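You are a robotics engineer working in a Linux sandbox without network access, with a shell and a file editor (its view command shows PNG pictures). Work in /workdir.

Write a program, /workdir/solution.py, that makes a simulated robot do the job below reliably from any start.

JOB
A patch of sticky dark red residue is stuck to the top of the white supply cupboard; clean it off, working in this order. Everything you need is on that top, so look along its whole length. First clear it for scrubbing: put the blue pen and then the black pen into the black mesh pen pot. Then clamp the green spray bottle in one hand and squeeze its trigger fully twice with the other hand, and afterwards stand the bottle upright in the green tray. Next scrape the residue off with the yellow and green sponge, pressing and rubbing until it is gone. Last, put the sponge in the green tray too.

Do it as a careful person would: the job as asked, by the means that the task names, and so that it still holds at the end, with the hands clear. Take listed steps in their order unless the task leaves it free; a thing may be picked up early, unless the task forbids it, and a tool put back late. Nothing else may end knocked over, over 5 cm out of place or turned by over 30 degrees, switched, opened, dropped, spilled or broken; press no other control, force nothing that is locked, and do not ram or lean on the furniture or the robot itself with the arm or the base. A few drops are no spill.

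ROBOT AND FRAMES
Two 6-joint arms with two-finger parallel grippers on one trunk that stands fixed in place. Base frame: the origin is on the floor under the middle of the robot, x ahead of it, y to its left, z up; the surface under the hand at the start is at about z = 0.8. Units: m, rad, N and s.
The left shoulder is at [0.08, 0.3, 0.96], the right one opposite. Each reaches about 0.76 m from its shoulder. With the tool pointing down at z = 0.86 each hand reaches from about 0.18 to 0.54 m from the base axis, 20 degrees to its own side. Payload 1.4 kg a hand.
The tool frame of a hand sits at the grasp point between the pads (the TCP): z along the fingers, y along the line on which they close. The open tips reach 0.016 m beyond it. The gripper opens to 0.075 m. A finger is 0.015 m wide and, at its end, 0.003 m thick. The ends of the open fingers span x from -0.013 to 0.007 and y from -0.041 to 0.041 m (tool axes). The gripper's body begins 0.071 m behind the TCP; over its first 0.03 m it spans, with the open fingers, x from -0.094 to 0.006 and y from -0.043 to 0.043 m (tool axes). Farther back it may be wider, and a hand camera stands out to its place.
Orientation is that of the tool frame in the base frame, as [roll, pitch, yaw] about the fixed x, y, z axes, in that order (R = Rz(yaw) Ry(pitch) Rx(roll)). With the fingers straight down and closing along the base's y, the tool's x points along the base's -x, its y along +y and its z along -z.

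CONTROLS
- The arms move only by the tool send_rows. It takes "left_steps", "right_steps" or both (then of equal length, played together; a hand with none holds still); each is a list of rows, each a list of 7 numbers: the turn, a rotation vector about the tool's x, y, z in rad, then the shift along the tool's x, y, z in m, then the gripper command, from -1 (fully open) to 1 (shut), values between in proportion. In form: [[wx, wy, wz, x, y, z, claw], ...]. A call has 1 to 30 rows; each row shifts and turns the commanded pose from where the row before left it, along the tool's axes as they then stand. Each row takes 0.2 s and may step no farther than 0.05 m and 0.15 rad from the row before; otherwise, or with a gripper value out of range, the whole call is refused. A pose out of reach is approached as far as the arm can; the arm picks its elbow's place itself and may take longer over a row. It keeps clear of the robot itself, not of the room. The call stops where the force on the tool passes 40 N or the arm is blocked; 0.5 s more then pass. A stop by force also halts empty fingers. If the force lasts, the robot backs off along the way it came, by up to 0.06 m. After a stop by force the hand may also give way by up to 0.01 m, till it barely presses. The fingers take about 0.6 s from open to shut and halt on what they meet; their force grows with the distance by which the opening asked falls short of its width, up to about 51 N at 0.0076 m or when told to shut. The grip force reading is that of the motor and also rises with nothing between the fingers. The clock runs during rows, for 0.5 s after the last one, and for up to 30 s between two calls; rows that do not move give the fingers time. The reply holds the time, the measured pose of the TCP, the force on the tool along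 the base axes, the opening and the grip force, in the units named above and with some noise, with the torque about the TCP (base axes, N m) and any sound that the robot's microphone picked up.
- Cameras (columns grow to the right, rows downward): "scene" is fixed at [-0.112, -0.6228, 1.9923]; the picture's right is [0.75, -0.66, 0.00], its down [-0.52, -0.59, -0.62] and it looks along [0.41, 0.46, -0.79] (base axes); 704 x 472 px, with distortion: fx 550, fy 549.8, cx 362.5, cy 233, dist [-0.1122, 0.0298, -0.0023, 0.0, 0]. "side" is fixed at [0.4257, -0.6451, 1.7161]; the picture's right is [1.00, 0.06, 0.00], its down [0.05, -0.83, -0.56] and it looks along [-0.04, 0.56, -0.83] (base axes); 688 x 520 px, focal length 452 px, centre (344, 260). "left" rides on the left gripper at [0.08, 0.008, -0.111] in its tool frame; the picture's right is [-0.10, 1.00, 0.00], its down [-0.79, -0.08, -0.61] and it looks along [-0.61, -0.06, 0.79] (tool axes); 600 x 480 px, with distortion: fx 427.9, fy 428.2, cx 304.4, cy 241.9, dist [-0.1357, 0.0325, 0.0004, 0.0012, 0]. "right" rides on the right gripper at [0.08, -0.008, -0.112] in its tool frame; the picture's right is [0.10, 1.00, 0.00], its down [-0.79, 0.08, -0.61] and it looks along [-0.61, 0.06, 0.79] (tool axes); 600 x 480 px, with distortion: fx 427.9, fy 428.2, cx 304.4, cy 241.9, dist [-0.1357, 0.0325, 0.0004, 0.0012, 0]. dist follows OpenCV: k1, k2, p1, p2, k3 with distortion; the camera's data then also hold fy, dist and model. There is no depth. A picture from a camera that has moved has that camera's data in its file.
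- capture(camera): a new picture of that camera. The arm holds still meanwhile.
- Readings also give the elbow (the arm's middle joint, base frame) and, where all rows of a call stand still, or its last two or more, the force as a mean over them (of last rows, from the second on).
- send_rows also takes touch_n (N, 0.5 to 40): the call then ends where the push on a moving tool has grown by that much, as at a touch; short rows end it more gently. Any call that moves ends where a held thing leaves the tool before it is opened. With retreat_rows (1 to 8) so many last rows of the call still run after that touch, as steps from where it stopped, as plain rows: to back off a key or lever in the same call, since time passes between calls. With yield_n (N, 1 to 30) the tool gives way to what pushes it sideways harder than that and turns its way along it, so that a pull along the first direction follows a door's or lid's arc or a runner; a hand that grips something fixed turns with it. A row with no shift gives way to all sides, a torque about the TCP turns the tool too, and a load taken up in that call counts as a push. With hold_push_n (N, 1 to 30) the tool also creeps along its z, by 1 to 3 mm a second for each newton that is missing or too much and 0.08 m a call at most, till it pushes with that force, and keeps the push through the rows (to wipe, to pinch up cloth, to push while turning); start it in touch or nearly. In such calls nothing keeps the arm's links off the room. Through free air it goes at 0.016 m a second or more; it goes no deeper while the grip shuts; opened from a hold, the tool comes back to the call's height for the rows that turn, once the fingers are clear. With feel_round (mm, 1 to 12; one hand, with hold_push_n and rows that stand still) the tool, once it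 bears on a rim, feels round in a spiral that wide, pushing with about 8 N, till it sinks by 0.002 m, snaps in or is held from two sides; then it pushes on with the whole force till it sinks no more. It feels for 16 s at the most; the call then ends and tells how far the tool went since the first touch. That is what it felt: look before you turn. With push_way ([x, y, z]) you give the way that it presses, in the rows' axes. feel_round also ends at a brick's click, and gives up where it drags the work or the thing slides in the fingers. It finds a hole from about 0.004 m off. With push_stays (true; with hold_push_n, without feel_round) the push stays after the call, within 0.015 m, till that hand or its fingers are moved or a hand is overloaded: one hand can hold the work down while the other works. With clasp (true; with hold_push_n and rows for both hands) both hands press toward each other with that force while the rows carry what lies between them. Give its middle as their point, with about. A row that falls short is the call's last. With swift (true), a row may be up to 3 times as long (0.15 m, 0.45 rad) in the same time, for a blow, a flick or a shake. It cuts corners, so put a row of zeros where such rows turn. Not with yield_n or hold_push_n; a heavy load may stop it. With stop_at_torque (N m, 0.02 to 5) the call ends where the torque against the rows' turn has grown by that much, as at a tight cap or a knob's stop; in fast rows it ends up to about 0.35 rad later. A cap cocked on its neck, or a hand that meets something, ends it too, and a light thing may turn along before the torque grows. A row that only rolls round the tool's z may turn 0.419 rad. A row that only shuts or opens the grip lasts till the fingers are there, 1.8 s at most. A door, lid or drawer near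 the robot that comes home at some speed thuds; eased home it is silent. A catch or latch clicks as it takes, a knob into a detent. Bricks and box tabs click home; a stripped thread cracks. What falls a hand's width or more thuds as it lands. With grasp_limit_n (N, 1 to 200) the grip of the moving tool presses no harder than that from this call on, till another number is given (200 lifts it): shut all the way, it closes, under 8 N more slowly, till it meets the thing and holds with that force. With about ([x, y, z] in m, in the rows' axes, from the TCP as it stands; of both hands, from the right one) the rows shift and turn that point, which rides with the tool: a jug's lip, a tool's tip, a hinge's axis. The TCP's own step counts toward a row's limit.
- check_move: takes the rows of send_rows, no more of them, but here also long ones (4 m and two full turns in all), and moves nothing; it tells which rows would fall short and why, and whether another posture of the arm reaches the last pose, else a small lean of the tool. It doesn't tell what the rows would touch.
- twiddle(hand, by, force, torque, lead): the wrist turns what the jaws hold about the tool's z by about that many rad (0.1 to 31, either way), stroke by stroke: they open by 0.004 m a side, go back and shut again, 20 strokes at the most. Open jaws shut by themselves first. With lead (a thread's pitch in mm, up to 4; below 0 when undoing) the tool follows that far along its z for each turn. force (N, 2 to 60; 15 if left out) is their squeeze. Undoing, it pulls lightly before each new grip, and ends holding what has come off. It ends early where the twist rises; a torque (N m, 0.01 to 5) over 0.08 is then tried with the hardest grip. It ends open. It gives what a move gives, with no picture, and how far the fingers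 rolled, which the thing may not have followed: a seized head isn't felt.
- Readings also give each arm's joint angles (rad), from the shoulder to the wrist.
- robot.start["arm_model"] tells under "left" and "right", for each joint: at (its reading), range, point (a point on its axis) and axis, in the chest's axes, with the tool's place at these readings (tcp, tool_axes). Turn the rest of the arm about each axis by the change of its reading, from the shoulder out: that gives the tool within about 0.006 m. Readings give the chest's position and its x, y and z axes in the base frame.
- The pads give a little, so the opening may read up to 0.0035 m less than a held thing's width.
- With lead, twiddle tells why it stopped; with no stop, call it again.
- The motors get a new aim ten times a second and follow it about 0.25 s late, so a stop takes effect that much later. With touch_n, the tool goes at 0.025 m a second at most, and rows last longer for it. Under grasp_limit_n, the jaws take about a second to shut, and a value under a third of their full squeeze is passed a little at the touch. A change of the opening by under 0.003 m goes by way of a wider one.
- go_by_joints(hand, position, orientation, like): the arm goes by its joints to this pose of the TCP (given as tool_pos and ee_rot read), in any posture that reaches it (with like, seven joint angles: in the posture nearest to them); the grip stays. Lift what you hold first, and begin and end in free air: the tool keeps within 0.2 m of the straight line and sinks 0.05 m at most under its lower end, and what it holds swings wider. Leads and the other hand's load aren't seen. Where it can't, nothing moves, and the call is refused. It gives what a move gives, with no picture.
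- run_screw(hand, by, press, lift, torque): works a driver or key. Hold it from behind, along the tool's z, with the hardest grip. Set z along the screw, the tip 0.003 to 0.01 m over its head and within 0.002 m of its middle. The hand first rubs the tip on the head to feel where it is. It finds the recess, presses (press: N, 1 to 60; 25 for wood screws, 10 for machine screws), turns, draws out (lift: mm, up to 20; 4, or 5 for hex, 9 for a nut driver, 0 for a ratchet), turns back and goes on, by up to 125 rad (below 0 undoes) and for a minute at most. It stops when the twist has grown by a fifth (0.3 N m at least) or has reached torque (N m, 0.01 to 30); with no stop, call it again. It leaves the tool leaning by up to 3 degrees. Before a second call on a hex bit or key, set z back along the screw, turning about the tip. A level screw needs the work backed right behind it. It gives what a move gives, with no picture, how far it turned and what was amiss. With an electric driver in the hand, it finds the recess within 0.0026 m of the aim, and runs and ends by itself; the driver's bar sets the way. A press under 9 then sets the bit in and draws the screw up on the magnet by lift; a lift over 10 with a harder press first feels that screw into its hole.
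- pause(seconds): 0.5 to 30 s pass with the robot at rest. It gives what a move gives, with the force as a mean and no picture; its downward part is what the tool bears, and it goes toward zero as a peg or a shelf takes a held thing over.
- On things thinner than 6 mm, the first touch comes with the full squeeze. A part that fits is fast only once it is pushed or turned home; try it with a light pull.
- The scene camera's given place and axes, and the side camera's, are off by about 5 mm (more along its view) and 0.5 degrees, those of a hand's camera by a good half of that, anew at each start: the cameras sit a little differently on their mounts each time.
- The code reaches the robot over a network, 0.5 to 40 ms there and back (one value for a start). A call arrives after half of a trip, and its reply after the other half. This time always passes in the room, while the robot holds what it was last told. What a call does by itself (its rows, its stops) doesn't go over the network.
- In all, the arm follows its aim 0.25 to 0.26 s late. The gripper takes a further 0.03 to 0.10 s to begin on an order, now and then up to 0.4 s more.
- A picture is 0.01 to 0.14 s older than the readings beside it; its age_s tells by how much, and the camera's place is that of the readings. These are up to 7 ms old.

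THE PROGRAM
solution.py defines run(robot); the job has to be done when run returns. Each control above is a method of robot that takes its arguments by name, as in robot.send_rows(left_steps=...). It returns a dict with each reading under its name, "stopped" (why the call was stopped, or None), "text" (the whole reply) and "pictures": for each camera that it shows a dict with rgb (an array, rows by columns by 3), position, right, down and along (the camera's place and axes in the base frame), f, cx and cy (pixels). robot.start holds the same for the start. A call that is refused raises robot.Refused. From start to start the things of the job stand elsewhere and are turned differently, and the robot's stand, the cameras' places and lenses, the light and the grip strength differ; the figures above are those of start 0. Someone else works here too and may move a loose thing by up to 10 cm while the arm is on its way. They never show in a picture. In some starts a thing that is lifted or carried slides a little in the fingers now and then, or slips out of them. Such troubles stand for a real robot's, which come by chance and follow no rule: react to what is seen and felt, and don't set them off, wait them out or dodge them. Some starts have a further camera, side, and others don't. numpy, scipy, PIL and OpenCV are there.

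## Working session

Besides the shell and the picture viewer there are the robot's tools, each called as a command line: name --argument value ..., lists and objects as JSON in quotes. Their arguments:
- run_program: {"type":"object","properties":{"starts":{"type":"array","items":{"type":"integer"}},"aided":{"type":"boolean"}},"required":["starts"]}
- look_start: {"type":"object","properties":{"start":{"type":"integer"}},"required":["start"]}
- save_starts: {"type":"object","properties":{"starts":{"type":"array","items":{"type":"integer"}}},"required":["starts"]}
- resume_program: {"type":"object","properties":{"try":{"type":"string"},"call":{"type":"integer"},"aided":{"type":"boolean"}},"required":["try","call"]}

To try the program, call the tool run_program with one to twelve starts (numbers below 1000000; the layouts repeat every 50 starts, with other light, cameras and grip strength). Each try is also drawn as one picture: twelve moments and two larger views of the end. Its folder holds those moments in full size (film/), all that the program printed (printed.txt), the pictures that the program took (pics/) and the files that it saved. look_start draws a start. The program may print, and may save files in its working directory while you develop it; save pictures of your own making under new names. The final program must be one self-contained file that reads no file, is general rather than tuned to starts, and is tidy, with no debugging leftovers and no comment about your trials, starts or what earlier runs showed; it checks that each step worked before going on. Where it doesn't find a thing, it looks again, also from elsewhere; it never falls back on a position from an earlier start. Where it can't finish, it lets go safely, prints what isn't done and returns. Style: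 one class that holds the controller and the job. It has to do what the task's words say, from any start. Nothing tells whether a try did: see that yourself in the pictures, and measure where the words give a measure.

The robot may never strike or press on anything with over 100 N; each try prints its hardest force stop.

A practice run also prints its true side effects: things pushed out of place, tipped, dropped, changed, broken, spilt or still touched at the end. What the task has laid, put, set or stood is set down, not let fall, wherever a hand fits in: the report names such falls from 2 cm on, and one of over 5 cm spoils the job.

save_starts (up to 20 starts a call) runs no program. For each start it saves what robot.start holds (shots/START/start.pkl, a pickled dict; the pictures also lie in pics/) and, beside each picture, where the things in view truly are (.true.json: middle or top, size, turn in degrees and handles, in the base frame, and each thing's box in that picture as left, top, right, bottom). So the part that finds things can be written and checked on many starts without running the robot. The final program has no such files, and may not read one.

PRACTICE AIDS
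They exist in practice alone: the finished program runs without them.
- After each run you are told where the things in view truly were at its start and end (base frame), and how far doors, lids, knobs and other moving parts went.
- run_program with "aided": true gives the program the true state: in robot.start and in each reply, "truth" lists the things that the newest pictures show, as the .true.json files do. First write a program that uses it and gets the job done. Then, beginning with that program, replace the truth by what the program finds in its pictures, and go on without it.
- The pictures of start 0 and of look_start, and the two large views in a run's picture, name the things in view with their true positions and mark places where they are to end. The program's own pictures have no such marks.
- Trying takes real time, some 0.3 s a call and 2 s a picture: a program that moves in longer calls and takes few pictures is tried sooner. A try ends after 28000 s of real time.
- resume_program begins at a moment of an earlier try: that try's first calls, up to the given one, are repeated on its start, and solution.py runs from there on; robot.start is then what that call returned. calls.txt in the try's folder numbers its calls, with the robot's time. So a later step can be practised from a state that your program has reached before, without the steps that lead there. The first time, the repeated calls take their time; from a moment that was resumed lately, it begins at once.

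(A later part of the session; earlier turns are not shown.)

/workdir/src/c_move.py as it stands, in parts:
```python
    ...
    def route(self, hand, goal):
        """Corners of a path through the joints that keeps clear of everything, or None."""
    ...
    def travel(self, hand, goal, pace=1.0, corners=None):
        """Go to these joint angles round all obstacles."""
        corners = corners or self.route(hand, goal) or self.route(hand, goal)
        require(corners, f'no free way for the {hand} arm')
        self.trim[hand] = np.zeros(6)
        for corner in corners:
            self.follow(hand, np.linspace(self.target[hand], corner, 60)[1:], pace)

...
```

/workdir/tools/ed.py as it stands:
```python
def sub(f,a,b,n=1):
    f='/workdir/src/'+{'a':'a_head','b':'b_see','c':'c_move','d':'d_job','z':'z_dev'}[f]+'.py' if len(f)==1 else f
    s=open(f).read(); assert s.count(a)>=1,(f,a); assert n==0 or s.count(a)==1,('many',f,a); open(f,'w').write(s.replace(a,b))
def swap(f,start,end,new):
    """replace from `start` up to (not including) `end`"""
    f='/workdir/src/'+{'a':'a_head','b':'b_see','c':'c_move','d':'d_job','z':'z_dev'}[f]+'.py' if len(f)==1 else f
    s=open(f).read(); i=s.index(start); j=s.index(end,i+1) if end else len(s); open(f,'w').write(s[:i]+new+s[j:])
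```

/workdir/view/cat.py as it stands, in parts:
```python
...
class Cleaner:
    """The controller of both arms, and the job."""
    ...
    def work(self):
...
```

```bash
cd /workdir; cat src/b_see.py; cat src/z_dev.py
```

```text
class Cleaner:
    """The controller of both arms, and the job."""

    def __init__(self, robot):
        self.robot, self.reply = robot, robot.start
        self.cameras = [name for name in ('scene', 'side') if name in robot.start['pictures']]
        self.command = {hand: self.reading(hand) for hand in SIDES}
        self.target = {hand: self.joints(hand) for hand in SIDES}
        self.opening = {hand: FULL_OPENING for hand in SIDES}
        self.load = {hand: NO_LOAD for hand in SIDES}             # the force the hand exerts, and where
        self.trim = {hand: np.zeros(6) for hand in SIDES}
        self.drift = {hand: np.zeros(6) for hand in SIDES}        # the way each joint last moved
        self.holder = {}      # name: the hand that holds the thing
        self.places = {}      # name: the pose that its estimate is counted from, in the tool frame if held
        self.mount = {hand: np.linalg.inv(self.reading(hand)) @ camera_pose(robot.start['pictures'][hand])
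                      for hand in SIDES}
        self.white = {}
        self.view = None
        self.potted, self.squeezes, self.residue = [], 0, None
        self.last_look = dict(self.target)
        self.viewpoints, self.tried = [], []
        self.failures, self.fingertips, self.back = 0, 0.0, 0.0
        self.rng = np.random.default_rng(0)
        degree = np.radians(1)
        spreads = {name: [1.0] * 6 for name in THINGS}
        spreads.update({camera: [0.4 * degree] * 3 + [0.004, 0.004, 0.008] for camera in self.cameras})
        for hand in SIDES:
            spreads[hand, 'joints'] = degree * np.array([0.7, 2.2, 2.5, 2.8, 1.5, 2.0])
            spreads[hand, 'flex'] = [degree] * 3
            spreads[hand, 'base'] = [0.5 * degree] * 3 + [0.003] * 3
            spreads[hand, 'tool'] = [0.7 * degree] * 3 + [0.004] * 3
            spreads[hand, 'play'] = [0.45 * degree] * 3 + [0.0025] * 3
        ends = np.cumsum([len(spread) for spread in spreads.values()])
        self.slot = {key: slice(end - len(spreads[key]), end) for key, end in zip(spreads, ends)}
        self.variances = np.concatenate(list(spreads.values())) ** 2
        self.state, self.covariance = np.zeros(ends[-1]), np.diag(self.variances)

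    # ------------------------------------------------------------ what is known

    def joints(self, hand):
        q, sign = self.reply[hand + '_joint angles'], -SIDES[hand]
        return np.array([sign * q[0], q[1], q[3], q[4], sign * (q[5] - np.pi / 2), sign * q[6]])

    def reading(self, hand):
        rotation = Rotation.from_euler('xyz', self.reply[hand + '_ee_rot']).as_rotvec()
        return pose_of([*rotation, *self.reply[hand + '_tool_pos']])

    def nearness(self, hand, q):
        """How much of the play seen at the hand's last look still holds at these joint angles."""
        return np.exp(-np.linalg.norm(q - self.last_look[hand], axis=-1) / 1.2)

    def frames(self, hand, q, state=None):
        """Where the links truly are when the motors read these angles."""
        state = self.state if state is None else state
        offsets, flex, base, tool, play = (state[..., self.slot[hand, part]]
                                           for part in ('joints', 'flex', 'base', 'tool', 'play'))
        levers = np.sin(np.cumsum(q[..., 1:4], -1) - (0, KINK, 0)) @ [[0.5, 0, 0], [0.35, 0.7, 0], [0.15, 0.3, 1]]
        bent = q + offsets + (flex * levers) @ np.eye(6)[1:4]
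        frames = arm_frames(arm_base(hand) @ pose_of(base), bent)
        return frames[:-1] + [frames[-1] @ pose_of(tool + play * self.nearness(hand, q)[..., None])]

    def tool(self, hand):
        return self.frames(hand, self.joints(hand))[-1]

    def pose(self, name, state=None):
        state = self.state if state is None else state
        origin = shift(*self.places[name][:3, 3])
        pose = origin @ pose_of(state[..., self.slot[name]]) @ np.linalg.inv(origin) @ self.places[name]
        hand = self.holder.get(name)
        return self.frames(hand, self.joints(hand), state)[-1] @ pose if hand else pose

    def in_hand(self, name):
        return np.linalg.inv(self.tool(self.holder[name])) @ self.pose(name)

    def assume(self, name, pose, spread=ANYWHERE):
        """Start a thing's estimate afresh, this uncertain in turn and place."""
        slot = self.slot[name]
        self.places[name], self.state[slot] = pose, 0
        self.covariance[slot] = self.covariance[:, slot] = 0
        self.covariance[slot, slot] = np.diag(np.square(spread))

    def memory(self):
        return dict(self.places), self.state.copy(), self.covariance.copy()

    def solids(self, skip=()):
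        """The name, pose and convex parts of each known thing but these."""
        solids = [(name, self.pose(name), THINGS[name].cover) for name in self.places]
        solids += [('tuft', self.pose('pot'), TUFT)] if self.potted else []
        return [solid for solid in solids if solid[0] not in skip]

    def wall(self):
        """The wall lies no nearer than the backs of the things that have stood before it."""
        if 'tray' not in self.places:
            return AREA[1, 0]
        return max(self.back, *(carry(pose, parts[0][1])[:, 0].max() for name, pose, parts in self.solids()
                                if name in ('tray', 'pot')))

    def in_tray(self, name, margin=0.0):
        """Whether a thing's middle is within the tray's walls, or this much beyond them."""
        place = carry(np.linalg.inv(self.pose('tray')), self.pose(name)[None, :3, 3])[0]
        return (np.abs(place[:2]) < np.array([0.094, 0.124]) + margin).all()

    def in_pot(self, name, radius):
        """Whether the lower end of a pen is this near the pot's axis."""
        ends = carry(self.pose(name), [(-0.07, 0, 0), (0.07, 0, 0)]) - self.pose('pot')[:3, 3]
        return np.linalg.norm(ends[ends[:, 2].argmin(), :2]) < radius

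    def at_rest(self, name):
        """The pose that a thing has when it rests on what is under it."""
        return resting(self.pose(name), TOP + 0.003 * self.in_tray(name) + 0.005 * ('pen' in name))

    def spheres(self, hand, q, extra=None):
        """Centres and radii of the spheres round an arm, its hand and any further ones in the tool frame."""
        groups = LINK_SPHERES + [hand_spheres(self.reply[hand + '_opening']) if extra is None else extra]
        centres = [carry(frame, group[:, :3]) for frame, group in zip(self.frames(hand, q), groups)]
        return np.concatenate(centres, -2), np.concatenate([group[:, 3] for group in groups])

    # ------------------------------------------------------------ seeing

    def eye(self, view, state=None):
        """The true pose of the camera that took a view."""
        state = self.state if state is None else state
        if view.camera in SIDES:
            return self.frames(view.camera, self.joints(view.camera), state)[-1] @ self.mount[view.camera]
        return view.given @ pose_of(state[..., self.slot[view.camera]])

    def capture(self, camera):
        """A new picture, freed of lens distortion and colour cast."""
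        picture = self.robot.capture(camera=camera)['pictures'][camera]
        view = SimpleNamespace(camera=camera, given=camera_pose(picture), rgb=np.array(picture['rgb'], np.float32),
                               focal=picture['f'], centre=np.array([picture['cx'], picture['cy']]))
        if picture.get('dist') is not None:
            view.focal *= 0.93
            lens, ideal = (np.array([[fx, 0, picture['cx']], [0, fy, picture['cy']], [0, 0, 1]])
                           for fx, fy in ((picture['f'], picture.get('fy', picture['f'])), (view.focal, view.focal)))
            source = cv2.initUndistortRectifyMap(lens, np.array(picture['dist'], float), None, ideal,
                                                 view.rgb.shape[1::-1], cv2.CV_32FC2)[0]
            view.rgb = sample(view.rgb, source)
        view.rgb[[0, -1]] = view.rgb[:, [0, -1]] = np.nan
        first = camera not in self.white
        for hand in SIDES:
            keep, slot = self.nearness(hand, self.joints(hand)), self.slot[hand, 'play']
            self.state[slot] *= keep
            self.covariance[slot] *= keep
            self.covariance[:, slot] *= keep
            self.covariance[slot, slot] += np.diag((1 - keep ** 2) * self.variances[slot])
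            self.last_look[hand] = self.joints(hand)
        top = sample(view.rgb, self.top_pixels(view, np.mgrid[0.33:0.7:0.01, -0.42:0.32:0.01].T)).reshape(-1, 3)
        top = top[~np.isnan(top[:, 0])]
        if first or len(top) > 1000:
            top = top if len(top) > 50 else np.nan_to_num(view.rgb).reshape(-1, 3)
            self.white[camera] = np.median(top[top.sum(1) >= np.percentile(top.sum(1), 80)], 0)
        view.rgb /= self.white[camera]
        view.maps = colour_maps(view.rgb)
        if first and camera in SIDES:
            self.fit_mount(view)
        return view

    def fit_mount(self, view):
        """Correct where a hand's camera sits by the fingers that it sees."""
        prior = np.linalg.inv(self.mount[view.camera])
        fingers = gripper(self.reply[view.camera + '_opening'])
        start = best_shift(view, view.maps, fingers, prior, sideways(0.008, 0.0007)).pose
        spread = np.diag(np.square([0.004] * 3 + [0.002] * 3))
        fit = fit_outline(view, view.maps, fingers.parts, prior, spread, start, 10)
        if fit and fit.support > 0.4:
            self.mount[view.camera] = np.linalg.inv(fit.pose)

    def top_pixels(self, view, xy, height=TOP):
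        """The pixels at which a view shows these points of a level plane."""
        points = np.concatenate([xy, np.full(xy.shape[:-1] + (1,), height)], -1)
        return project(view, carry(np.linalg.inv(self.eye(view)), points))

    def cover(self, view, skip=()):
        """Depth and colour, pixel by pixel, of the robot and of the known things but these."""
        to_camera = np.linalg.inv(self.eye(view))
        shapes = []
        for name, pose, parts in self.solids(skip):
            shapes += [(depth + 10 * (name == 'tray'), colour, pixels)
                       for depth, colour, _, pixels in silhouettes(view, parts, to_camera @ pose)]
        balls = [TRUNK_SPHERES] + [np.column_stack(self.spheres(hand, self.joints(hand)))
                                   for hand in SIDES if hand != view.camera]
        balls = np.vstack(balls)
        centres = carry(to_camera, balls[:, :3])
        discs = carry(pointing(centres, centres), balls[:, 3, None, None] * rod(0, 0, 1.05)[:8])
        shapes += [(np.linalg.norm(disc[0]), DARK, project(view, disc)) for disc in discs if disc[:, 2].min() > 0.02]
        if view.camera in SIDES:
            parts = gripper(self.reply[view.camera + '_opening']).parts
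            shapes += [(0, DARK, part[3]) for part in silhouettes(view, parts, np.linalg.inv(self.mount[view.camera]))]
        depths = np.full(view.rgb.shape[:2], 99, np.float32)
        colours = np.full(view.rgb.shape[:2], PLAIN, np.uint8)
        for depth, colour, pixels in sorted(shapes, key=lambda shape: -shape[0]):
            fill(depths, pixels, float(depth))
            fill(colours, pixels, colour)
        return cv2.erode(depths, np.ones((5, 5))), colours

    def evidence(self, view, name, depth, potted=False):
        """The colour maps without what hides a thing at this depth or looks like it."""
        depths, colours = self.cover(view, (name, 'pot', 'tuft') if potted or name == 'pot' else (name,))
        maps = view.maps.copy()
        for colour in {part[0] for part in THINGS[name].parts} - {PLAIN}:
            alike = cv2.dilate((colours == colour).astype(np.uint8), np.ones((5, 5)))
            maps[colour, (depths < depth) | (alike > 0)] = np.nan
        return maps

    def expect(self, view, name):
        """A thing's pose in the camera's frame, its covariance, and the filter's gain for it."""
        states = self.state + np.vstack([np.zeros(len(self.state)), 1e-5 * np.eye(len(self.state))])
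        poses = np.linalg.inv(self.eye(view, states)) @ self.pose(name, states)
        slopes = between(poses[0], poses[1:]).T / 1e-5
        spread = slopes @ self.covariance @ slopes.T + np.diag(np.square([0.002] * 3 + [0.0004] * 3))
        return poses[0], spread, self.covariance @ slopes.T @ np.linalg.inv(spread)

    def absorb(self, view, name, fit):
        """Update the filter with a fitted pose."""
        prior, spread, gain = self.expect(view, name)
        self.state += gain @ between(prior, fit.pose)
        self.state += gain @ between(np.linalg.inv(self.eye(view)) @ self.pose(name), fit.pose)
        self.covariance -= gain @ (spread - fit.spread) @ gain.T

    def refit(self, view, name, maps):
        """The best fit of a thing within the uncertainty of its estimate, or None."""
        thing = THINGS[name]
        prior, spread, _ = self.expect(view, name)
        radius = np.clip(3 * np.sqrt(np.linalg.eigvalsh(spread[3:, 3:])[-1]), 0.01, 0.07)
        guess = best_shift(view, maps, thing, prior, sideways(radius, 0.7 * thing.grain))
        fits = [fit_outline(view, maps, thing.parts, prior, spread, pose, 2 * guess.grain)
                for pose in (prior, guess.pose)]
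        fits = [fit for fit in fits if fit and fit.count >= 15 and fit.seen > 0.15 and fit.surprise < 30]
        return max(fits, key=lambda fit: fit.support - fit.surprise / 200, default=None)

    def rivals(self, name):
        """Other poses that a thing may have, how uncertain, and how much better they must fit to be believed."""
        if name in self.holder:
            angles = (0, -0.25, 0.25, -0.5, 0.5) if 'pen' in name else (0,)
            return [(turn(1, angle) @ self.in_hand(name), SLIPPED, 0.2) for angle in angles]
        middle = shift(THINGS[name].parts[0][1][:, 0].mean(), 0, 0)
        flipped = self.pose(name) @ middle @ turn(2, np.pi) @ np.linalg.inv(middle)
        return [(self.pose(name), NUDGED, 0.2)] + [(flipped, NUDGED, 0.1)] * (name in ('bottle', 'blue pen'))

    def track(self, view, name):
        """Look for a thing at and near its estimate: True if seen, False if missing, None if out of sight."""
        pose = np.linalg.inv(self.eye(view)) @ self.pose(name)
        maps = self.evidence(view, name, np.linalg.norm(carry(pose, THINGS[name].parts[0][1]).mean(0)))
        rim = outline(view, THINGS[name].parts, pose, 3)
        in_sight = ~np.isnan(lookup(maps, rim.colours, rim.pixels))
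        if in_sight.sum() < max(15, 0.15 * rim.count):
            return None
        fit, kept = self.refit(view, name, maps), self.memory()
        support = fit.support if fit else 0
        for other, spread, lead in self.rivals(name):
            if support < 1 - lead:
                self.assume(name, other, spread)
                rival = self.refit(view, name, maps)
                if rival and rival.support > max(support + lead, 0.7) and rival.seen > 0.35:
                    fit, support, kept = rival, rival.support, self.memory()
        self.places, self.state, self.covariance = kept
        if support > 0.55 or (fit and fit.rough > 0.75):
            self.absorb(view, name, fit)
            return True
        if best_shift(view, maps, THINGS[name], pose, np.zeros((1, 3))).score > 0.1 + 0.5 * in_sight.mean():
            return True
        return False if in_sight.mean() > 0.5 else None

    def guesses(self, view, name, maps):
        """Rough poses at which a view may show a thing resting on the top."""
        thing, eye = THINGS[name], self.eye(view)
        colour, corners = thing.parts[0]
        middle, lift = corners.mean(0), TOP - min(corners[:, 2].min(), 0)
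        (near, right), (far, left) = AREA
        grid = np.mgrid[near:far:thing.grain, right:left:thing.grain].T
        shown = sample(maps[colour], self.top_pixels(view, grid, lift + middle[2])) > 0.5
        shown = cv2.dilate(shown.astype(np.uint8), np.ones((3, 3) if 'pen' in name else (9, 9)))
        points = grid[(shown > 0) & (grid[..., 0] < self.wall() + (-0.03 if 'pen' in name else 0.05))]
        cells = np.floor(points / 0.2) @ (1, 100)
        found = []
        for cell in np.unique(cells):
            centre = points[cells == cell].mean(0)
            shifts = (points[cells == cell] - centre) @ eye[:2, :3]
            poses = np.linalg.inv(eye) @ shift(*centre, lift) @ turn(2, thing.turns) @ shift(*-middle[:2], 0)
            found += [best_shift(view, maps, thing, pose, shifts) for pose in poses]
        return [guess for guess in found if guess.score > 0.3]

    def adopt(self, view, name, maps, guesses, spread, least):
        """Fit the best of these guesses, and start the thing's estimate afresh if one has enough support."""
        saved, eye, found = self.memory(), self.eye(view), []
        for guess in sorted(guesses, key=lambda guess: -guess.score)[:5]:
            self.assume(name, eye @ guess.pose, spread)
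            prior, covariance, _ = self.expect(view, name)
            fit = fit_outline(view, maps, THINGS[name].parts, prior, covariance, prior, 3 * guess.grain)
            if fit and fit.seen > 0.55 and fit.support > least and fit.surprise < 25:
                found.append((guess.score + fit.support, eye @ guess.pose, fit))
        self.places, self.state, self.covariance = saved
        if found:
            _, pose, fit = max(found, key=lambda entry: entry[0])
            self.assume(name, pose, spread)
            self.absorb(view, name, fit)
        return bool(found)

    def search(self, view, name):
        """Look for a thing all over the top."""
        maps = self.evidence(view, name, 9)
        return self.adopt(view, name, maps, self.guesses(view, name, maps), ANYWHERE, 0.68)

    def search_pot(self, view, name):
        """Look for a pen that leans in the pot, and start its estimate afresh if it is there."""
        thing, eye = THINGS[name], self.eye(view)
        maps = self.evidence(view, name, 0.05, potted=True)
        ring = drum((0, 1, 1))
        feet = np.vstack([0.03 * ring[::2], 0.015 * ring[::4], [(0, 0, 0)]])[:, None] + (0, 0, 0.004)
        ways = 0.032 * ring + (0, 0, 0.098) - feet
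        ways /= np.linalg.norm(ways, axis=-1, keepdims=True)
        middles = self.pose('pot')[:3, 3] + feet + 0.066 * ways
        poses = pointing(middles, ways * np.sign(self.pose(name)[2, 0])).reshape(-1, 4, 4)
        guesses = [best_shift(view, maps, thing, pose, np.zeros((1, 3))) for pose in np.linalg.inv(eye) @ poses]
        return self.adopt(view, name, maps, guesses, LEANING, 0.45)

    def look(self, camera, wanted=()):
        """Take a picture and update all it shows; the names of the things seen."""
        self.view = view = self.capture(camera)
        names = [name for name in THINGS if name not in self.potted and (name != 'sponge' or name not in self.holder)]
        found = {name: self.track(view, name) for name in names if name in self.places}
        for name in names:
            if name not in self.holder and (found.get(name, False) is False or (name in wanted and not found[name])):
                found[name] = self.search(view, name)
        return {name for name in found if found[name]}

    def redness(self, grid, step):
        """How much the last view shows each point of the top as red or as a dark dot; NaN where hidden."""
        pixels = self.top_pixels(self.view, grid)
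        rgb, depths = sample(self.view.rgb, pixels), sample(self.cover(self.view)[0], pixels)
        margin = np.ones((int(0.012 / step) | 1,) * 2)
        shown = cv2.erode(((depths > 50) & ~np.isnan(rgb[..., 0])).astype(np.uint8), margin) > 0
        logs = np.log(cv2.GaussianBlur(np.nan_to_num(rgb), (0, 0), 1.2) + 0.04)
        tints = []
        for tint in (logs[..., 0] - logs[..., 1], logs[..., 1] - logs[..., 2]):
            tint = np.where(shown, tint, np.median(tint[shown]) if shown.any() else 0)
            tints.append(tint - (cv2.medianBlur(np.clip(500 * tint + 128, 0, 255).astype(np.uint8), 51) - 127.5) / 500)
        dots = np.min([cv2.morphologyEx(logs[..., 1], cv2.MORPH_BLACKHAT, np.ones(bar))
                       for bar in ((1, 11), (11, 1))], 0)
        return np.where(shown, tints[0] - np.maximum(tints[1], 0) + 0.3 * dots, np.nan)


# ---- practice harness (not part of the program)
import pickle as _pk, time as _tm, copy as _cp, sys as _sy
def _frames():
    fr = _sy._getframe(2)
    while fr:
        yield fr
        fr = fr.f_back
class _Rec:
    def __init__(s, robot):
        s._r = robot; s.start = robot.start; s.Refused = robot.Refused; s.log = [('start', {}, robot.start, None)]; s.c = None
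    def __getattr__(s, name):
        f = getattr(s._r, name)
        def g(**kw):
            r = f(**kw)
            c = s.c
            frs = list(_frames())
            note = dict(cpu=_tm.process_time(), wall=_tm.time(), fn=[fr.f_code.co_name for fr in frs if fr.f_code.co_name[0] not in '<_'][:8],
                        wanted=next((fr.f_locals.get('wanted') for fr in frs if fr.f_code.co_name == 'look'), None),
                        snap=_cp.deepcopy({k: v for k, v in c.__dict__.items() if k not in ('robot', 'reply', 'look', 'view', 'send') and (k != 'covariance' or name == 'capture')}))
            s.log.append((name, kw, r, note))
            return r
        return g
_notes = []
def note(*a):
    _notes.append('%d: ' % _R[0].log.__len__() + ' '.join(np.array2string(x, precision=3, suppress_small=True) if isinstance(x, np.ndarray) else '%.4g' % x if isinstance(x, float) else str(x) for x in a))
_R = []
def run(robot):
    rec = _Rec(robot); _R.append(rec)
    try:
        if 'RESUME' in globals():
            L = _pk.load(open('/workdir/runs/%s/log.pkl' % RESUME[0], 'rb')); i = RESUME[1]
            rec.start = L[0][2]; rec.log[0] = L[0]; c = rec.c = Cleaner(rec)
            c.covariance = [e for e in L[:i + 1] if e[0] == 'capture'][-1][3]['snap']['covariance']
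            c.__dict__.update(L[i][3]['snap']); c.reply = robot.start
            for h in SIDES:
                if np.ndim(c.load[h][0]) == 0: c.load[h] = NO_LOAD
                for row in L[i][1].get(h + '_steps', []): c.command[h] = c.command[h] @ pose_of(row[:6])
        else:
            c = rec.c = Cleaner(rec)
        _main(c)
    finally:
        _pk.dump(rec.log, open('log.pkl', 'wb'))
        open('notes.txt', 'w').write('\n'.join(_notes) + '\n')
        print('cpu', round(_tm.process_time()))
```

```bash
cd /workdir; cp -r src /tmp/src_032; python3 - <<'E'
import sys; sys.path.insert(0,'tools')
from ed import sub
sub('src/c_move.py', """        corners = corners or self.route(hand, goal) or self.route(hand, goal)
""", """        corners = corners or next(filter(None, (self.route(hand, goal) for _ in range(4))), None)
""")
E
cat > src/e_run.py <<'E'


def run(robot):
    Cleaner(robot).work()
E
tools/build.sh tools/x_all.py; awk 'length>120' src/[a-y]_*.py; OMP_NUM_THREADS=1 timeout 500 python3 tools/ksim.py 0:5 -r 2>&1 | tail -12
```

```text
        return poses, 2 * np.abs(lean - 0.15) + 2 * np.abs(sway) + 0.3 * np.abs(swing) + 200 * np.maximum(0.02 - room, 0)
0/0 b(0.37 -0.07 164) all done| blu 0.00, spo 0.12 | pg6.0 sp4.5 pg0.5 pg0.6 bginf tb2.0 bg0.4 bs0.0 ss0.9 | rows 1733 cpu 50 !pot_pen<stow_pen:pot -0.038
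1/0 b(0.45 0.08 -66) all done| blu 0.00, bla 0.00, spo 0.25 | pg4.7 sp0.4 pg0.2 pginf sp2.7 pg0.1 bg0.4 bs0.0 ss1.4 | rows 1589 cpu 41 !pot_pen<stow_pen:pot -0.039
2/0 b(0.44 -0.00 20) all done| spo 0.37 | pg1.7 pg0.8 bg0.4 bs0.0 ss1.7 | rows 1412 cpu 32 !pot_pen<stow_pen:pot -0.045
3/0 b(0.49 -0.03 -153) all done| spo 0.42 | pg0.3 pg0.3 bginf tb2.0 bg0.4 bs0.0 ss3.8 | rows 1597 cpu 38 !pot_pen<stow_pen:pot -0.042
4/0 b(0.40 -0.02 -156) all done| spo 0.29 | pg2.1 pg2.6 bginf tb2.0 bg0.4 bs0.0 ss1.4 | rows 1642 cpu 39 !pot_pen<stow_pen:pot -0.042
5/0 b(0.49 -0.03 -146) all done| spo 0.18 | pg0.2 pg1.5 bginf tb2.0 bg0.5 bs0.0 ss2.0 | rows 1653 cpu 38 !pot_pen<stow_pen:pot -0.042
```

```bash
cd /workdir; python3 - <<'E'
import sys; sys.path.insert(0,'tools')
from ed import sub
sub('src/d_job.py', """        return poses, 2 * np.abs(lean - 0.15) + 2 * np.abs(sway) + 0.3 * np.abs(swing) + 200 * np.maximum(0.02 - room, 0)
""", """        awry = 2 * np.abs(lean - 0.15) + 2 * np.abs(sway) + 0.3 * np.abs(swing)
        return poses, awry + 200 * np.maximum(0.02 - room, 0)
""")
E
tools/build.sh tools/x_all.py; awk 'length>120' src/[a-y]_*.py; tail -5 solution.py
```

```text
        open('notes.txt', 'w').write('\n'.join(_notes) + '\n')
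        print('cpu', round(_tm.process_time()))
def _main(c):
    c.work()
    c.glance()
```

run_program --starts '[68,69,70,72,73,74,75,76,78,79,102,127]' --aided true

```text
start 68: the program ran to its end; ended at 196 s after 99 calls; force stops 0; side effects: none; picture: runs/033_start68/film.png
truly, at the start (base frame, m): pen middle [0.525, 0.336, 0.805], turned -157.0 degrees; pen pot middle [0.566, 0.228, 0.849], turned 90.0 degrees; pen middle [0.393, 0.116, 0.805], turned 70.0 degrees; small spray bottle middle [0.421, 0.002, 0.912], turned 4.0 degrees; small spray bottle trigger middle [0.39, 0.001, 0.98], turned to -0.0 degrees (shut 0.0, open 20.0); returns tray top [0.62, 0.04, 0.803], turned 0.0 degrees; sponge middle [0.425, -0.287, 0.816]; returns tray middle [0.62, 0.04, 0.825], turned 180.0 degrees; packed tray middle [0.476, 0.6, 0.755], turned -90.0 degrees; whiteboard wiper middle [0.62, -0.3, 0.814], turned -180.0 degrees; right supply cupboard door middle [0.325, -0.199, 0.541], turned to 0.0 degrees (shut 0.0, open 108.0)
truly, at the end (base frame, m): pen middle [0.572, 0.23, 0.862], turned 170.0 degrees; pen pot middle [0.566, 0.228, 0.849], turned 90.0 degrees; pen middle [0.474, 0.141, 0.804], turned 67.0 degrees; small spray bottle middle [0.421, 0.002, 0.912], turned 4.0 degrees; small spray bottle trigger middle [0.39, 0.001, 0.98], turned to -0.0 degrees (shut 0.0, open 20.0); returns tray top [0.62, 0.04, 0.803], turned 0.0 degrees; sponge middle [0.425, -0.287, 0.816]; returns tray middle [0.62, 0.04, 0.825], turned 180.0 degrees
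truly, parts that move: small spray bottle trigger turns from 0 (shut) to 20 (open) degrees: -0 at the start, -0 to -0 on the way, -0 at the end; right supply cupboard door turns from 0 (shut) to 108 (open) degrees: 0 at the start, 0 to 0 on the way, 0 at the end; left supply cupboard door turns from 0 (shut) to 108 (open) degrees: 0 at the start, 0 to 0 on the way, 0 at the end
setback: the black pen has moved
setback: no grip on the black pen
setback: no grip on the black pen
setback: no grip on the black pen
setback: no grip on the black pen
setback: no grip on the black pen
setback: no grip on the black pen
setback: no grip on the black pen
not done: the black pen into the pot; two squeezes of the trigger; the bottle into the tray; scrubbing off the residue; the sponge into the tray
cpu 61

start 69: the program ran to its end; ended at 644 s after 353 calls; force stops 0; side effects: none; picture: runs/033_start69/film.png
truly, at the start (base frame, m): pen middle [0.505, 0.227, 0.805], turned -135.0 degrees; pen pot middle [0.637, 0.203, 0.849], turned -172.0 degrees; pen middle [0.436, 0.141, 0.805], turned 0.0 degrees; small spray bottle middle [0.523, -0.015, 0.912], turned 88.0 degrees; small spray bottle trigger middle [0.522, -0.046, 0.98], turned to -0.0 degrees (shut 0.0, open 20.0); returns tray top [0.67, -0.01, 0.803], turned 0.0 degrees; sponge middle [0.441, -0.277, 0.816]; returns tray middle [0.67, -0.01, 0.825], turned 180.0 degrees; whiteboard wiper middle [0.67, -0.35, 0.814], turned -180.0 degrees; packed tray middle [0.526, 0.55, 0.755], turned -90.0 degrees; right supply cupboard door middle [0.375, -0.249, 0.541], turned to 0.0 degrees (shut 0.0, open 108.0); left supply cupboard door middle [0.375, 0.149, 0.541], turned to 0.0 degrees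 (shut 0.0, open 108.0)
truly, at the end (base frame, m): pen middle [0.641, 0.196, 0.863], turned 171.0 degrees; pen pot middle [0.637, 0.203, 0.849], turned -172.0 degrees; pen middle [0.645, 0.21, 0.863], turned -3.0 degrees; small spray bottle middle [0.677, 0.051, 0.915], turned 157.0 degrees; small spray bottle trigger middle [0.705, 0.039, 0.983], turned to -0.0 degrees (shut 0.0, open 20.0); returns tray top [0.671, -0.011, 0.803], turned 0.0 degrees; sponge middle [0.664, -0.048, 0.819]; returns tray middle [0.671, -0.011, 0.825], turned 180.0 degrees
truly, parts that move: small spray bottle trigger turns from 0 (shut) to 20 (open) degrees: -0 at the start, -0 to 20 on the way, -0 at the end; right supply cupboard door turns from 0 (shut) to 108 (open) degrees: 0 at the start, 0 to 0 on the way, 0 at the end; left supply cupboard door turns from 0 (shut) to 108 (open) degrees: 0 at the start, 0 to 0 on the way, 0 at the end
setback: the pot is not to be found
all done
cpu 92

start 70: the program ran to its end; ended at 773 s after 421 calls; force stops 0; side effects: none; picture: runs/033_start70/film.png
truly, at the start (base frame, m): pen middle [0.368, 0.209, 0.805], turned 179.0 degrees; pen pot middle [0.562, 0.289, 0.849], turned 166.0 degrees; pen middle [0.397, 0.094, 0.805], turned -129.0 degrees; small spray bottle middle [0.39, -0.038, 0.912], turned 10.0 degrees; small spray bottle trigger middle [0.359, -0.044, 0.98], turned to -0.0 degrees (shut 0.0, open 20.0); returns tray top [0.57, -0.01, 0.803], turned 0.0 degrees; sponge middle [0.391, -0.326, 0.816]; returns tray middle [0.57, -0.01, 0.825], turned 180.0 degrees; whiteboard wiper middle [0.57, -0.35, 0.814], turned -180.0 degrees; packed tray middle [0.426, 0.55, 0.755], turned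 -90.0 degrees; right supply cupboard door middle [0.275, -0.249, 0.541], turned to 0.0 degrees (shut 0.0, open 108.0); left supply cupboard door middle [0.275, 0.149, 0.541], turned to 0.0 degrees (shut 0.0, open 108.0)
truly, at the end (base frame, m): pen middle [0.569, 0.285, 0.862], turned -168.0 degrees; pen pot middle [0.562, 0.289, 0.849], turned 166.0 degrees; pen middle [0.568, 0.304, 0.865], turned 177.0 degrees; small spray bottle middle [0.58, 0.045, 0.915], turned 156.0 degrees; small spray bottle trigger middle [0.608, 0.033, 0.983], turned to -0.0 degrees (shut 0.0, open 20.0); returns tray top [0.572, -0.011, 0.803], turned 0.0 degrees; sponge middle [0.56, -0.06, 0.819]; returns tray middle [0.572, -0.011, 0.825], turned 180.0 degrees
truly, parts that move: small spray bottle trigger turns from 0 (shut) to 20 (open) degrees: -0 at the start, -0 to 20 on the way, -0 at the end; right supply cupboard door turns from 0 (shut) to 108 (open) degrees: 0 at the start, 0 to 0 on the way, 0 at the end; left supply cupboard door turns from 0 (shut) to 108 (open) degrees: 0 at the start, 0 to 0 on the way, 0 at the end
all done
cpu 93

start 72: the program ran to its end; ended at 720 s after 384 calls; force stops 0; side effects: none; picture: runs/033_start72/film.png
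truly, at the start (base frame, m): pen middle [0.448, 0.277, 0.805], turned -8.0 degrees; pen pot middle [0.538, 0.165, 0.849], turned 122.0 degrees; pen middle [0.302, -0.096, 0.805], turned 103.0 degrees; small spray bottle middle [0.399, -0.032, 0.912], turned 65.0 degrees; small spray bottle trigger middle [0.387, -0.06, 0.98], turned to -0.0 degrees (shut 0.0, open 20.0); returns tray top [0.57, -0.06, 0.803], turned 0.0 degrees; sponge middle [0.438, -0.441, 0.816]; returns tray middle [0.57, -0.06, 0.825], turned 180.0 degrees; whiteboard wiper middle [0.57, -0.4, 0.814], turned -180.0 degrees; packed tray middle [0.426, 0.5, 0.755], turned -90.0 degrees; right supply cupboard door middle [0.275, -0.299, 0.541], turned to 0.0 degrees (shut 0.0, open 108.0); left supply cupboard door middle [0.275, 0.099, 0.541], turned to 0.0 degrees (shut 0.0, open 108.0)
truly, at the end (base frame, m): pen middle [0.557, 0.153, 0.871], turned -24.0 degrees; pen pot middle [0.538, 0.165, 0.849], turned 122.0 degrees; pen middle [0.543, 0.166, 0.863], turned 167.0 degrees; small spray bottle middle [0.561, -0.005, 0.915], turned 155.0 degrees; small spray bottle trigger middle [0.589, -0.018, 0.983], turned to -0.0 degrees (shut 0.0, open 20.0); returns tray top [0.57, -0.06, 0.803], turned 0.0 degrees; sponge middle [0.589, -0.107, 0.819]; returns tray middle [0.57, -0.06, 0.825], turned 180.0 degrees
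truly, parts that move: small spray bottle trigger turns from 0 (shut) to 20 (open) degrees: -0 at the start, -0 to 20 on the way, -0 at the end; right supply cupboard door turns from 0 (shut) to 108 (open) degrees: 0 at the start, 0 to 0 on the way, 0 at the end; left supply cupboard door turns from 0 (shut) to 108 (open) degrees: 0 at the start, 0 to 0 on the way, 0 at the end
all done
cpu 96

start 73: the program ran to its end; ended at 552 s after 305 calls; force stops 0; side effects: none; picture: runs/033_start73/film.png
truly, at the start (base frame, m): pen middle [0.402, 0.249, 0.805], turned 115.0 degrees; pen pot middle [0.596, 0.222, 0.849], turned 176.0 degrees; pen middle [0.354, 0.059, 0.805], turned 119.0 degrees; small spray bottle middle [0.398, -0.05, 0.912], turned -180.0 degrees; small spray bottle trigger middle [0.429, -0.05, 0.98], turned to -0.0 degrees (shut 0.0, open 20.0); returns tray top [0.57, -0.01, 0.803], turned 0.0 degrees; sponge middle [0.399, -0.333, 0.816]; returns tray middle [0.57, -0.01, 0.825], turned 180.0 degrees; whiteboard wiper middle [0.57, -0.35, 0.814], turned -180.0 degrees; packed tray middle [0.426, 0.55, 0.755], turned -90.0 degrees; right supply cupboard door middle [0.275, -0.249, 0.541], turned to 0.0 degrees (shut 0.0, open 108.0); left supply cupboard door middle [0.275, 0.149, 0.541], turned to 0.0 degrees (shut 0.0, open 108.0)
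truly, at the end (base frame, m): pen middle [0.603, 0.218, 0.862], turned -175.0 degrees; pen pot middle [0.596, 0.222, 0.849], turned 177.0 degrees; pen middle [0.616, 0.233, 0.871], turned -17.0 degrees; small spray bottle middle [0.579, 0.06, 0.915], turned -153.0 degrees; small spray bottle trigger middle [0.606, 0.075, 0.983], turned to -0.0 degrees (shut 0.0, open 20.0); returns tray top [0.57, -0.01, 0.803], turned 0.0 degrees; sponge middle [0.574, -0.064, 0.819]; returns tray middle [0.57, -0.01, 0.825], turned 180.0 degrees
truly, parts that move: small spray bottle trigger turns from 0 (shut) to 20 (open) degrees: -0 at the start, -0 to 20 on the way, -0 at the end; right supply cupboard door turns from 0 (shut) to 108 (open) degrees: 0 at the start, 0 to 0 on the way, 0 at the end; left supply cupboard door turns from 0 (shut) to 108 (open) degrees: 0 at the start, 0 to 0 on the way, 0 at the end
all done
cpu 79

start 74: the program ran to its end; ended at 776 s after 443 calls; force stops 0; side effects: none; picture: runs/033_start74/film.png
truly, at the start (base frame, m): pen middle [0.351, 0.256, 0.805], turned 80.0 degrees; pen pot middle [0.619, 0.293, 0.849], turned -86.0 degrees; pen middle [0.417, 0.083, 0.805], turned -50.0 degrees; small spray bottle middle [0.414, -0.044, 0.912], turned -6.0 degrees; small spray bottle trigger middle [0.383, -0.041, 0.98], turned to -0.0 degrees (shut 0.0, open 20.0); returns tray top [0.639, -0.03, 0.803], turned -177.0 degrees; sponge middle [0.451, -0.3, 0.816]; returns tray middle [0.639, -0.03, 0.825], turned 3.0 degrees; whiteboard wiper middle [0.62, -0.35, 0.814], turned -180.0 degrees; packed tray middle [0.476, 0.55, 0.755], turned -90.0 degrees; right supply cupboard door middle [0.325, -0.249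, 0.541], turned to 0.0 degrees (shut 0.0, open 108.0); left supply cupboard door middle [0.325, 0.149, 0.541], turned to 0.0 degrees (shut 0.0, open 108.0)
truly, at the end (base frame, m): pen middle [0.625, 0.285, 0.863], turned -14.0 degrees; pen pot middle [0.619, 0.293, 0.849], turned -86.0 degrees; pen middle [0.625, 0.3, 0.863], turned 165.0 degrees; small spray bottle middle [0.626, 0.023, 0.915], turned 161.0 degrees; small spray bottle trigger middle [0.655, 0.013, 0.983], turned to -0.0 degrees (shut 0.0, open 20.0); returns tray top [0.64, -0.031, 0.803], turned -177.0 degrees; sponge middle [0.644, -0.08, 0.819]; returns tray middle [0.64, -0.031, 0.825], turned 3.0 degrees
truly, parts that move: small spray bottle trigger turns from 0 (shut) to 20 (open) degrees: -0 at the start, -0 to 20 on the way, -0 at the end; right supply cupboard door turns from 0 (shut) to 108 (open) degrees: 0 at the start, 0 to 0 on the way, 0 at the end; left supply cupboard door turns from 0 (shut) to 108 (open) degrees: 0 at the start, 0 to 0 on the way, 0 at the end
setback: the blue pen slipped out of the fingers
setback: the black pen has moved
all done
cpu 104

start 75: the program ran to its end; ended at 583 s after 325 calls; force stops 0; side effects: none; picture: runs/033_start75/film.png
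truly, at the start (base frame, m): pen middle [0.383, 0.226, 0.805], turned 142.0 degrees; pen pot middle [0.529, 0.237, 0.849], turned -89.0 degrees; pen middle [0.373, -0.028, 0.805], turned -85.0 degrees; small spray bottle middle [0.448, -0.05, 0.912], turned -180.0 degrees; small spray bottle trigger middle [0.479, -0.05, 0.98], turned to -0.0 degrees (shut 0.0, open 20.0); returns tray top [0.62, -0.01, 0.803], turned 0.0 degrees; sponge middle [0.424, -0.278, 0.816]; returns tray middle [0.62, -0.01, 0.825], turned 180.0 degrees; whiteboard wiper middle [0.62, -0.35, 0.814], turned -180.0 degrees; packed tray middle [0.476, 0.55, 0.755], turned -90.0 degrees; right supply cupboard door middle [0.325, -0.249, 0.541], turned to 0.0 degrees (shut 0.0, open 108.0); left supply cupboard door middle [0.325, 0.149, 0.541], turned to 0.0 degrees (shut 0.0, open 108.0)
truly, at the end (base frame, m): pen middle [0.529, 0.231, 0.863], turned 127.0 degrees; pen pot middle [0.529, 0.237, 0.849], turned -89.0 degrees; pen middle [0.549, 0.225, 0.872], turned -73.0 degrees; small spray bottle middle [0.618, 0.045, 0.915], turned 153.0 degrees; small spray bottle trigger middle [0.645, 0.031, 0.983], turned to -0.0 degrees (shut 0.0, open 20.0); returns tray top [0.621, -0.011, 0.803], turned 0.0 degrees; sponge middle [0.627, -0.071, 0.819]; returns tray middle [0.621, -0.011, 0.825], turned -180.0 degrees
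truly, parts that move: small spray bottle trigger turns from 0 (shut) to 20 (open) degrees: -0 at the start, -0 to 20 on the way, -0 at the end; right supply cupboard door turns from 0 (shut) to 108 (open) degrees: 0 at the start, 0 to 0 on the way, 0 at the end; left supply cupboard door turns from 0 (shut) to 108 (open) degrees: 0 at the start, 0 to 0 on the way, 0 at the end
setback: the fingers missed the blue pen
setback: the blue pen has turned in the fingers
all done
cpu 93

start 76: the program ran to its end; ended at 606 s after 357 calls; force stops 0; side effects: none; picture: runs/033_start76/film.png
truly, at the start (base frame, m): pen middle [0.377, 0.225, 0.805], turned -1.0 degrees; pen pot middle [0.525, 0.219, 0.849], turned -10.0 degrees; pen middle [0.395, 0.032, 0.805], turned -37.0 degrees; small spray bottle middle [0.367, -0.088, 0.912], turned -21.0 degrees; small spray bottle trigger middle [0.339, -0.077, 0.98], turned to -0.0 degrees (shut 0.0, open 20.0); returns tray top [0.582, -0.032, 0.803], turned 175.0 degrees; sponge middle [0.426, -0.437, 0.816]; returns tray middle [0.582, -0.032, 0.825], turned -5.0 degrees; whiteboard wiper middle [0.57, -0.4, 0.814], turned -180.0 degrees; packed tray middle [0.426, 0.5, 0.755], turned -90.0 degrees; right supply cupboard door middle [0.275, -0.299, 0.541], turned to 0.0 degrees (shut 0.0, open 108.0); left supply cupboard door middle [0.275, 0.099, 0.541], turned to 0.0 degrees (shut 0.0, open 108.0)
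truly, at the end (base frame, m): pen middle [0.544, 0.222, 0.87], turned 31.0 degrees; pen pot middle [0.525, 0.219, 0.849], turned -9.0 degrees; pen middle [0.538, 0.233, 0.869], turned 23.0 degrees; small spray bottle middle [0.577, 0.033, 0.915], turned -156.0 degrees; small spray bottle trigger middle [0.605, 0.045, 0.983], turned to -0.0 degrees (shut 0.0, open 20.0); returns tray top [0.582, -0.032, 0.803], turned 175.0 degrees; sponge middle [0.593, -0.069, 0.819]; returns tray middle [0.582, -0.032, 0.825], turned -5.0 degrees
truly, parts that move: small spray bottle trigger turns from 0 (shut) to 20 (open) degrees: -0 at the start, -0 to 20 on the way, -0 at the end; right supply cupboard door turns from 0 (shut) to 108 (open) degrees: 0 at the start, 0 to 0 on the way, 0 at the end; left supply cupboard door turns from 0 (shut) to 108 (open) degrees: 0 at the start, 0 to 0 on the way, 0 at the end
all done
cpu 94

start 78: the program ran to its end; ended at 762 s after 434 calls; force stops 0; side effects: none; picture: runs/033_start78/film.png
truly, at the start (base frame, m): pen middle [0.403, 0.249, 0.805], turned 137.0 degrees; pen pot middle [0.682, 0.258, 0.849], turned -102.0 degrees; pen middle [0.387, 0.077, 0.805], turned -126.0 degrees; small spray bottle middle [0.386, -0.053, 0.912], turned 1.0 degrees; small spray bottle trigger middle [0.355, -0.054, 0.98], turned to -0.0 degrees (shut 0.0, open 20.0); returns tray top [0.612, 0.017, 0.803], turned 86.0 degrees; sponge middle [0.416, -0.329, 0.816]; returns tray middle [0.612, 0.017, 0.825], turned -94.0 degrees; whiteboard wiper middle [0.62, -0.35, 0.814], turned -180.0 degrees; packed tray middle [0.476, 0.55, 0.755], turned -90.0 degrees; right supply cupboard door middle [0.325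, -0.249, 0.541], turned to 0.0 degrees (shut 0.0, open 108.0); left supply cupboard door middle [0.325, 0.149, 0.541], turned to 0.0 degrees (shut 0.0, open 108.0)
truly, at the end (base frame, m): pen middle [0.688, 0.253, 0.862], turned -180.0 degrees; pen pot middle [0.682, 0.258, 0.849], turned -102.0 degrees; pen middle [0.701, 0.269, 0.87], turned 167.0 degrees; small spray bottle middle [0.59, 0.056, 0.915], turned 178.0 degrees; small spray bottle trigger middle [0.621, 0.055, 0.983], turned to -0.0 degrees (shut 0.0, open 20.0); returns tray top [0.612, 0.017, 0.803], turned 85.0 degrees; sponge middle [0.677, -0.003, 0.819]; returns tray middle [0.612, 0.017, 0.825], turned -95.0 degrees
truly, parts that move: small spray bottle trigger turns from 0 (shut) to 20 (open) degrees: -0 at the start, -0 to 20 on the way, -0 at the end; right supply cupboard door turns from 0 (shut) to 108 (open) degrees: 0 at the start, 0 to 0 on the way, 0 at the end; left supply cupboard door turns from 0 (shut) to 108 (open) degrees: 0 at the start, 0 to 0 on the way, 0 at the end
setback: the blue pen has moved
all done
cpu 97

start 79: the program ran to its end; ended at 521 s after 279 calls; force stops 0; side effects: none; picture: runs/033_start79/film.png
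truly, at the start (base frame, m): pen middle [0.359, 0.216, 0.805], turned -89.0 degrees; pen pot middle [0.54, 0.245, 0.849], turned -146.0 degrees; pen middle [0.35, 0.006, 0.805], turned -115.0 degrees; small spray bottle middle [0.398, -0.1, 0.912], turned -180.0 degrees; small spray bottle trigger middle [0.429, -0.1, 0.98], turned to -0.0 degrees (shut 0.0, open 20.0); returns tray top [0.573, -0.093, 0.803], turned -2.0 degrees; sponge middle [0.4, -0.399, 0.816]; returns tray middle [0.573, -0.093, 0.825], turned 178.0 degrees; whiteboard wiper middle [0.57, -0.4, 0.814], turned -180.0 degrees; packed tray middle [0.426, 0.5, 0.755], turned -90.0 degrees; right supply cupboard door middle [0.275, -0.299, 0.541], turned to 0.0 degrees (shut 0.0, open 108.0); left supply cupboard door middle [0.275, 0.099, 0.541], turned to 0.0 degrees (shut 0.0, open 108.0)
truly, at the end (base frame, m): pen middle [0.547, 0.242, 0.862], turned -171.0 degrees; pen pot middle [0.54, 0.245, 0.849], turned -146.0 degrees; pen middle [0.544, 0.257, 0.864], turned -179.0 degrees; small spray bottle middle [0.559, -0.028, 0.915], turned -155.0 degrees; small spray bottle trigger middle [0.587, -0.015, 0.983], turned to -0.0 degrees (shut 0.0, open 20.0); returns tray top [0.574, -0.092, 0.803], turned -3.0 degrees; sponge middle [0.573, -0.128, 0.819]; returns tray middle [0.574, -0.092, 0.825], turned 177.0 degrees
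truly, parts that move: small spray bottle trigger turns from 0 (shut) to 20 (open) degrees: -0 at the start, -0 to 20 on the way, -0 at the end; right supply cupboard door turns from 0 (shut) to 108 (open) degrees: 0 at the start, 0 to 0 on the way, 0 at the end; left supply cupboard door turns from 0 (shut) to 108 (open) degrees: 0 at the start, 0 to 0 on the way, 0 at the end
all done
cpu 82

start 102: the program ran to its end; ended at 588 s after 319 calls; force stops 0; side effects: none; picture: runs/033_start102/film.png
truly, at the start (base frame, m): pen middle [0.426, 0.318, 0.805], turned -73.0 degrees; pen pot middle [0.665, 0.341, 0.849], turned -31.0 degrees; pen middle [0.51, 0.224, 0.805], turned -109.0 degrees; small spray bottle middle [0.498, 0.0, 0.912], turned -180.0 degrees; small spray bottle trigger middle [0.529, 0.0, 0.98], turned to -0.0 degrees (shut 0.0, open 20.0); returns tray top [0.678, 0.078, 0.803], turned 2.0 degrees; sponge middle [0.527, -0.317, 0.816]; returns tray middle [0.678, 0.078, 0.825], turned -178.0 degrees; whiteboard wiper middle [0.67, -0.3, 0.814], turned -180.0 degrees; left supply cupboard door middle [0.375, 0.199, 0.541], turned to 0.0 degrees (shut 0.0, open 108.0); right supply cupboard door middle [0.375, -0.199, 0.541], turned to 0.0 degrees (shut 0.0, open 108.0); packed tray middle [0.526, 0.6, 0.755], turned -90.0 degrees
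truly, at the end (base frame, m): pen middle [0.672, 0.341, 0.862], turned -154.0 degrees; pen pot middle [0.665, 0.341, 0.849], turned -31.0 degrees; pen middle [0.656, 0.361, 0.87], turned 141.0 degrees; small spray bottle middle [0.661, 0.149, 0.915], turned 171.0 degrees; small spray bottle trigger middle [0.692, 0.144, 0.983], turned to -0.0 degrees (shut 0.0, open 20.0); returns tray top [0.678, 0.078, 0.803], turned 2.0 degrees; sponge middle [0.679, 0.036, 0.819]; returns tray middle [0.678, 0.078, 0.825], turned -178.0 degrees
truly, parts that move: small spray bottle trigger turns from 0 (shut) to 20 (open) degrees: -0 at the start, -0 to 20 on the way, -0 at the end; left supply cupboard door turns from 0 (shut) to 108 (open) degrees: 0 at the start, 0 to 0 on the way, 0 at the end; right supply cupboard door turns from 0 (shut) to 108 (open) degrees: 0 at the start, 0 to 0 on the way, 0 at the end
setback: the black pen is not seen in the fingers
setback: the black pen is not seen in the fingers
setback: out of the left arm's reach
all done
cpu 96

start 127: the program ran to its end; ended at 584 s after 335 calls; force stops 0; side effects: none; picture: runs/033_start127/film.png
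truly, at the start (base frame, m): pen middle [0.4, 0.215, 0.805], turned 29.0 degrees; pen pot middle [0.594, 0.27, 0.849], turned 80.0 degrees; pen middle [0.389, 0.107, 0.805], turned -178.0 degrees; small spray bottle middle [0.439, 0.024, 0.912], turned 65.0 degrees; small spray bottle trigger middle [0.426, -0.003, 0.98], turned to -0.0 degrees (shut 0.0, open 20.0); returns tray top [0.638, 0.046, 0.803], turned -179.0 degrees; sponge middle [0.465, -0.32, 0.816]; returns tray middle [0.638, 0.046, 0.825], turned 1.0 degrees; whiteboard wiper middle [0.62, -0.35, 0.814], turned -180.0 degrees; packed tray middle [0.476, 0.55, 0.755], turned -90.0 degrees; right supply cupboard door middle [0.325, -0.249, 0.541], turned to 0.0 degrees (shut 0.0, open 108.0); left supply cupboard door middle [0.325, 0.149, 0.541], turned to 0.0 degrees (shut 0.0, open 108.0)
truly, at the end (base frame, m): pen middle [0.6, 0.262, 0.863], turned 0.0 degrees; pen pot middle [0.594, 0.27, 0.849], turned 80.0 degrees; pen middle [0.615, 0.277, 0.871], turned -25.0 degrees; small spray bottle middle [0.633, 0.103, 0.915], turned 157.0 degrees; small spray bottle trigger middle [0.661, 0.092, 0.983], turned to -0.0 degrees (shut 0.0, open 20.0); returns tray top [0.638, 0.046, 0.803], turned -179.0 degrees; sponge middle [0.641, 0.014, 0.819]; returns tray middle [0.638, 0.046, 0.825], turned 1.0 degrees
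truly, parts that move: small spray bottle trigger turns from 0 (shut) to 20 (open) degrees: -0 at the start, -0 to 20 on the way, -0 at the end; right supply cupboard door turns from 0 (shut) to 108 (open) degrees: 0 at the start, 0 to 0 on the way, 0 at the end; left supply cupboard door turns from 0 (shut) to 108 (open) degrees: 0 at the start, 0 to 0 on the way, 0 at the end
all done
cpu 84
```

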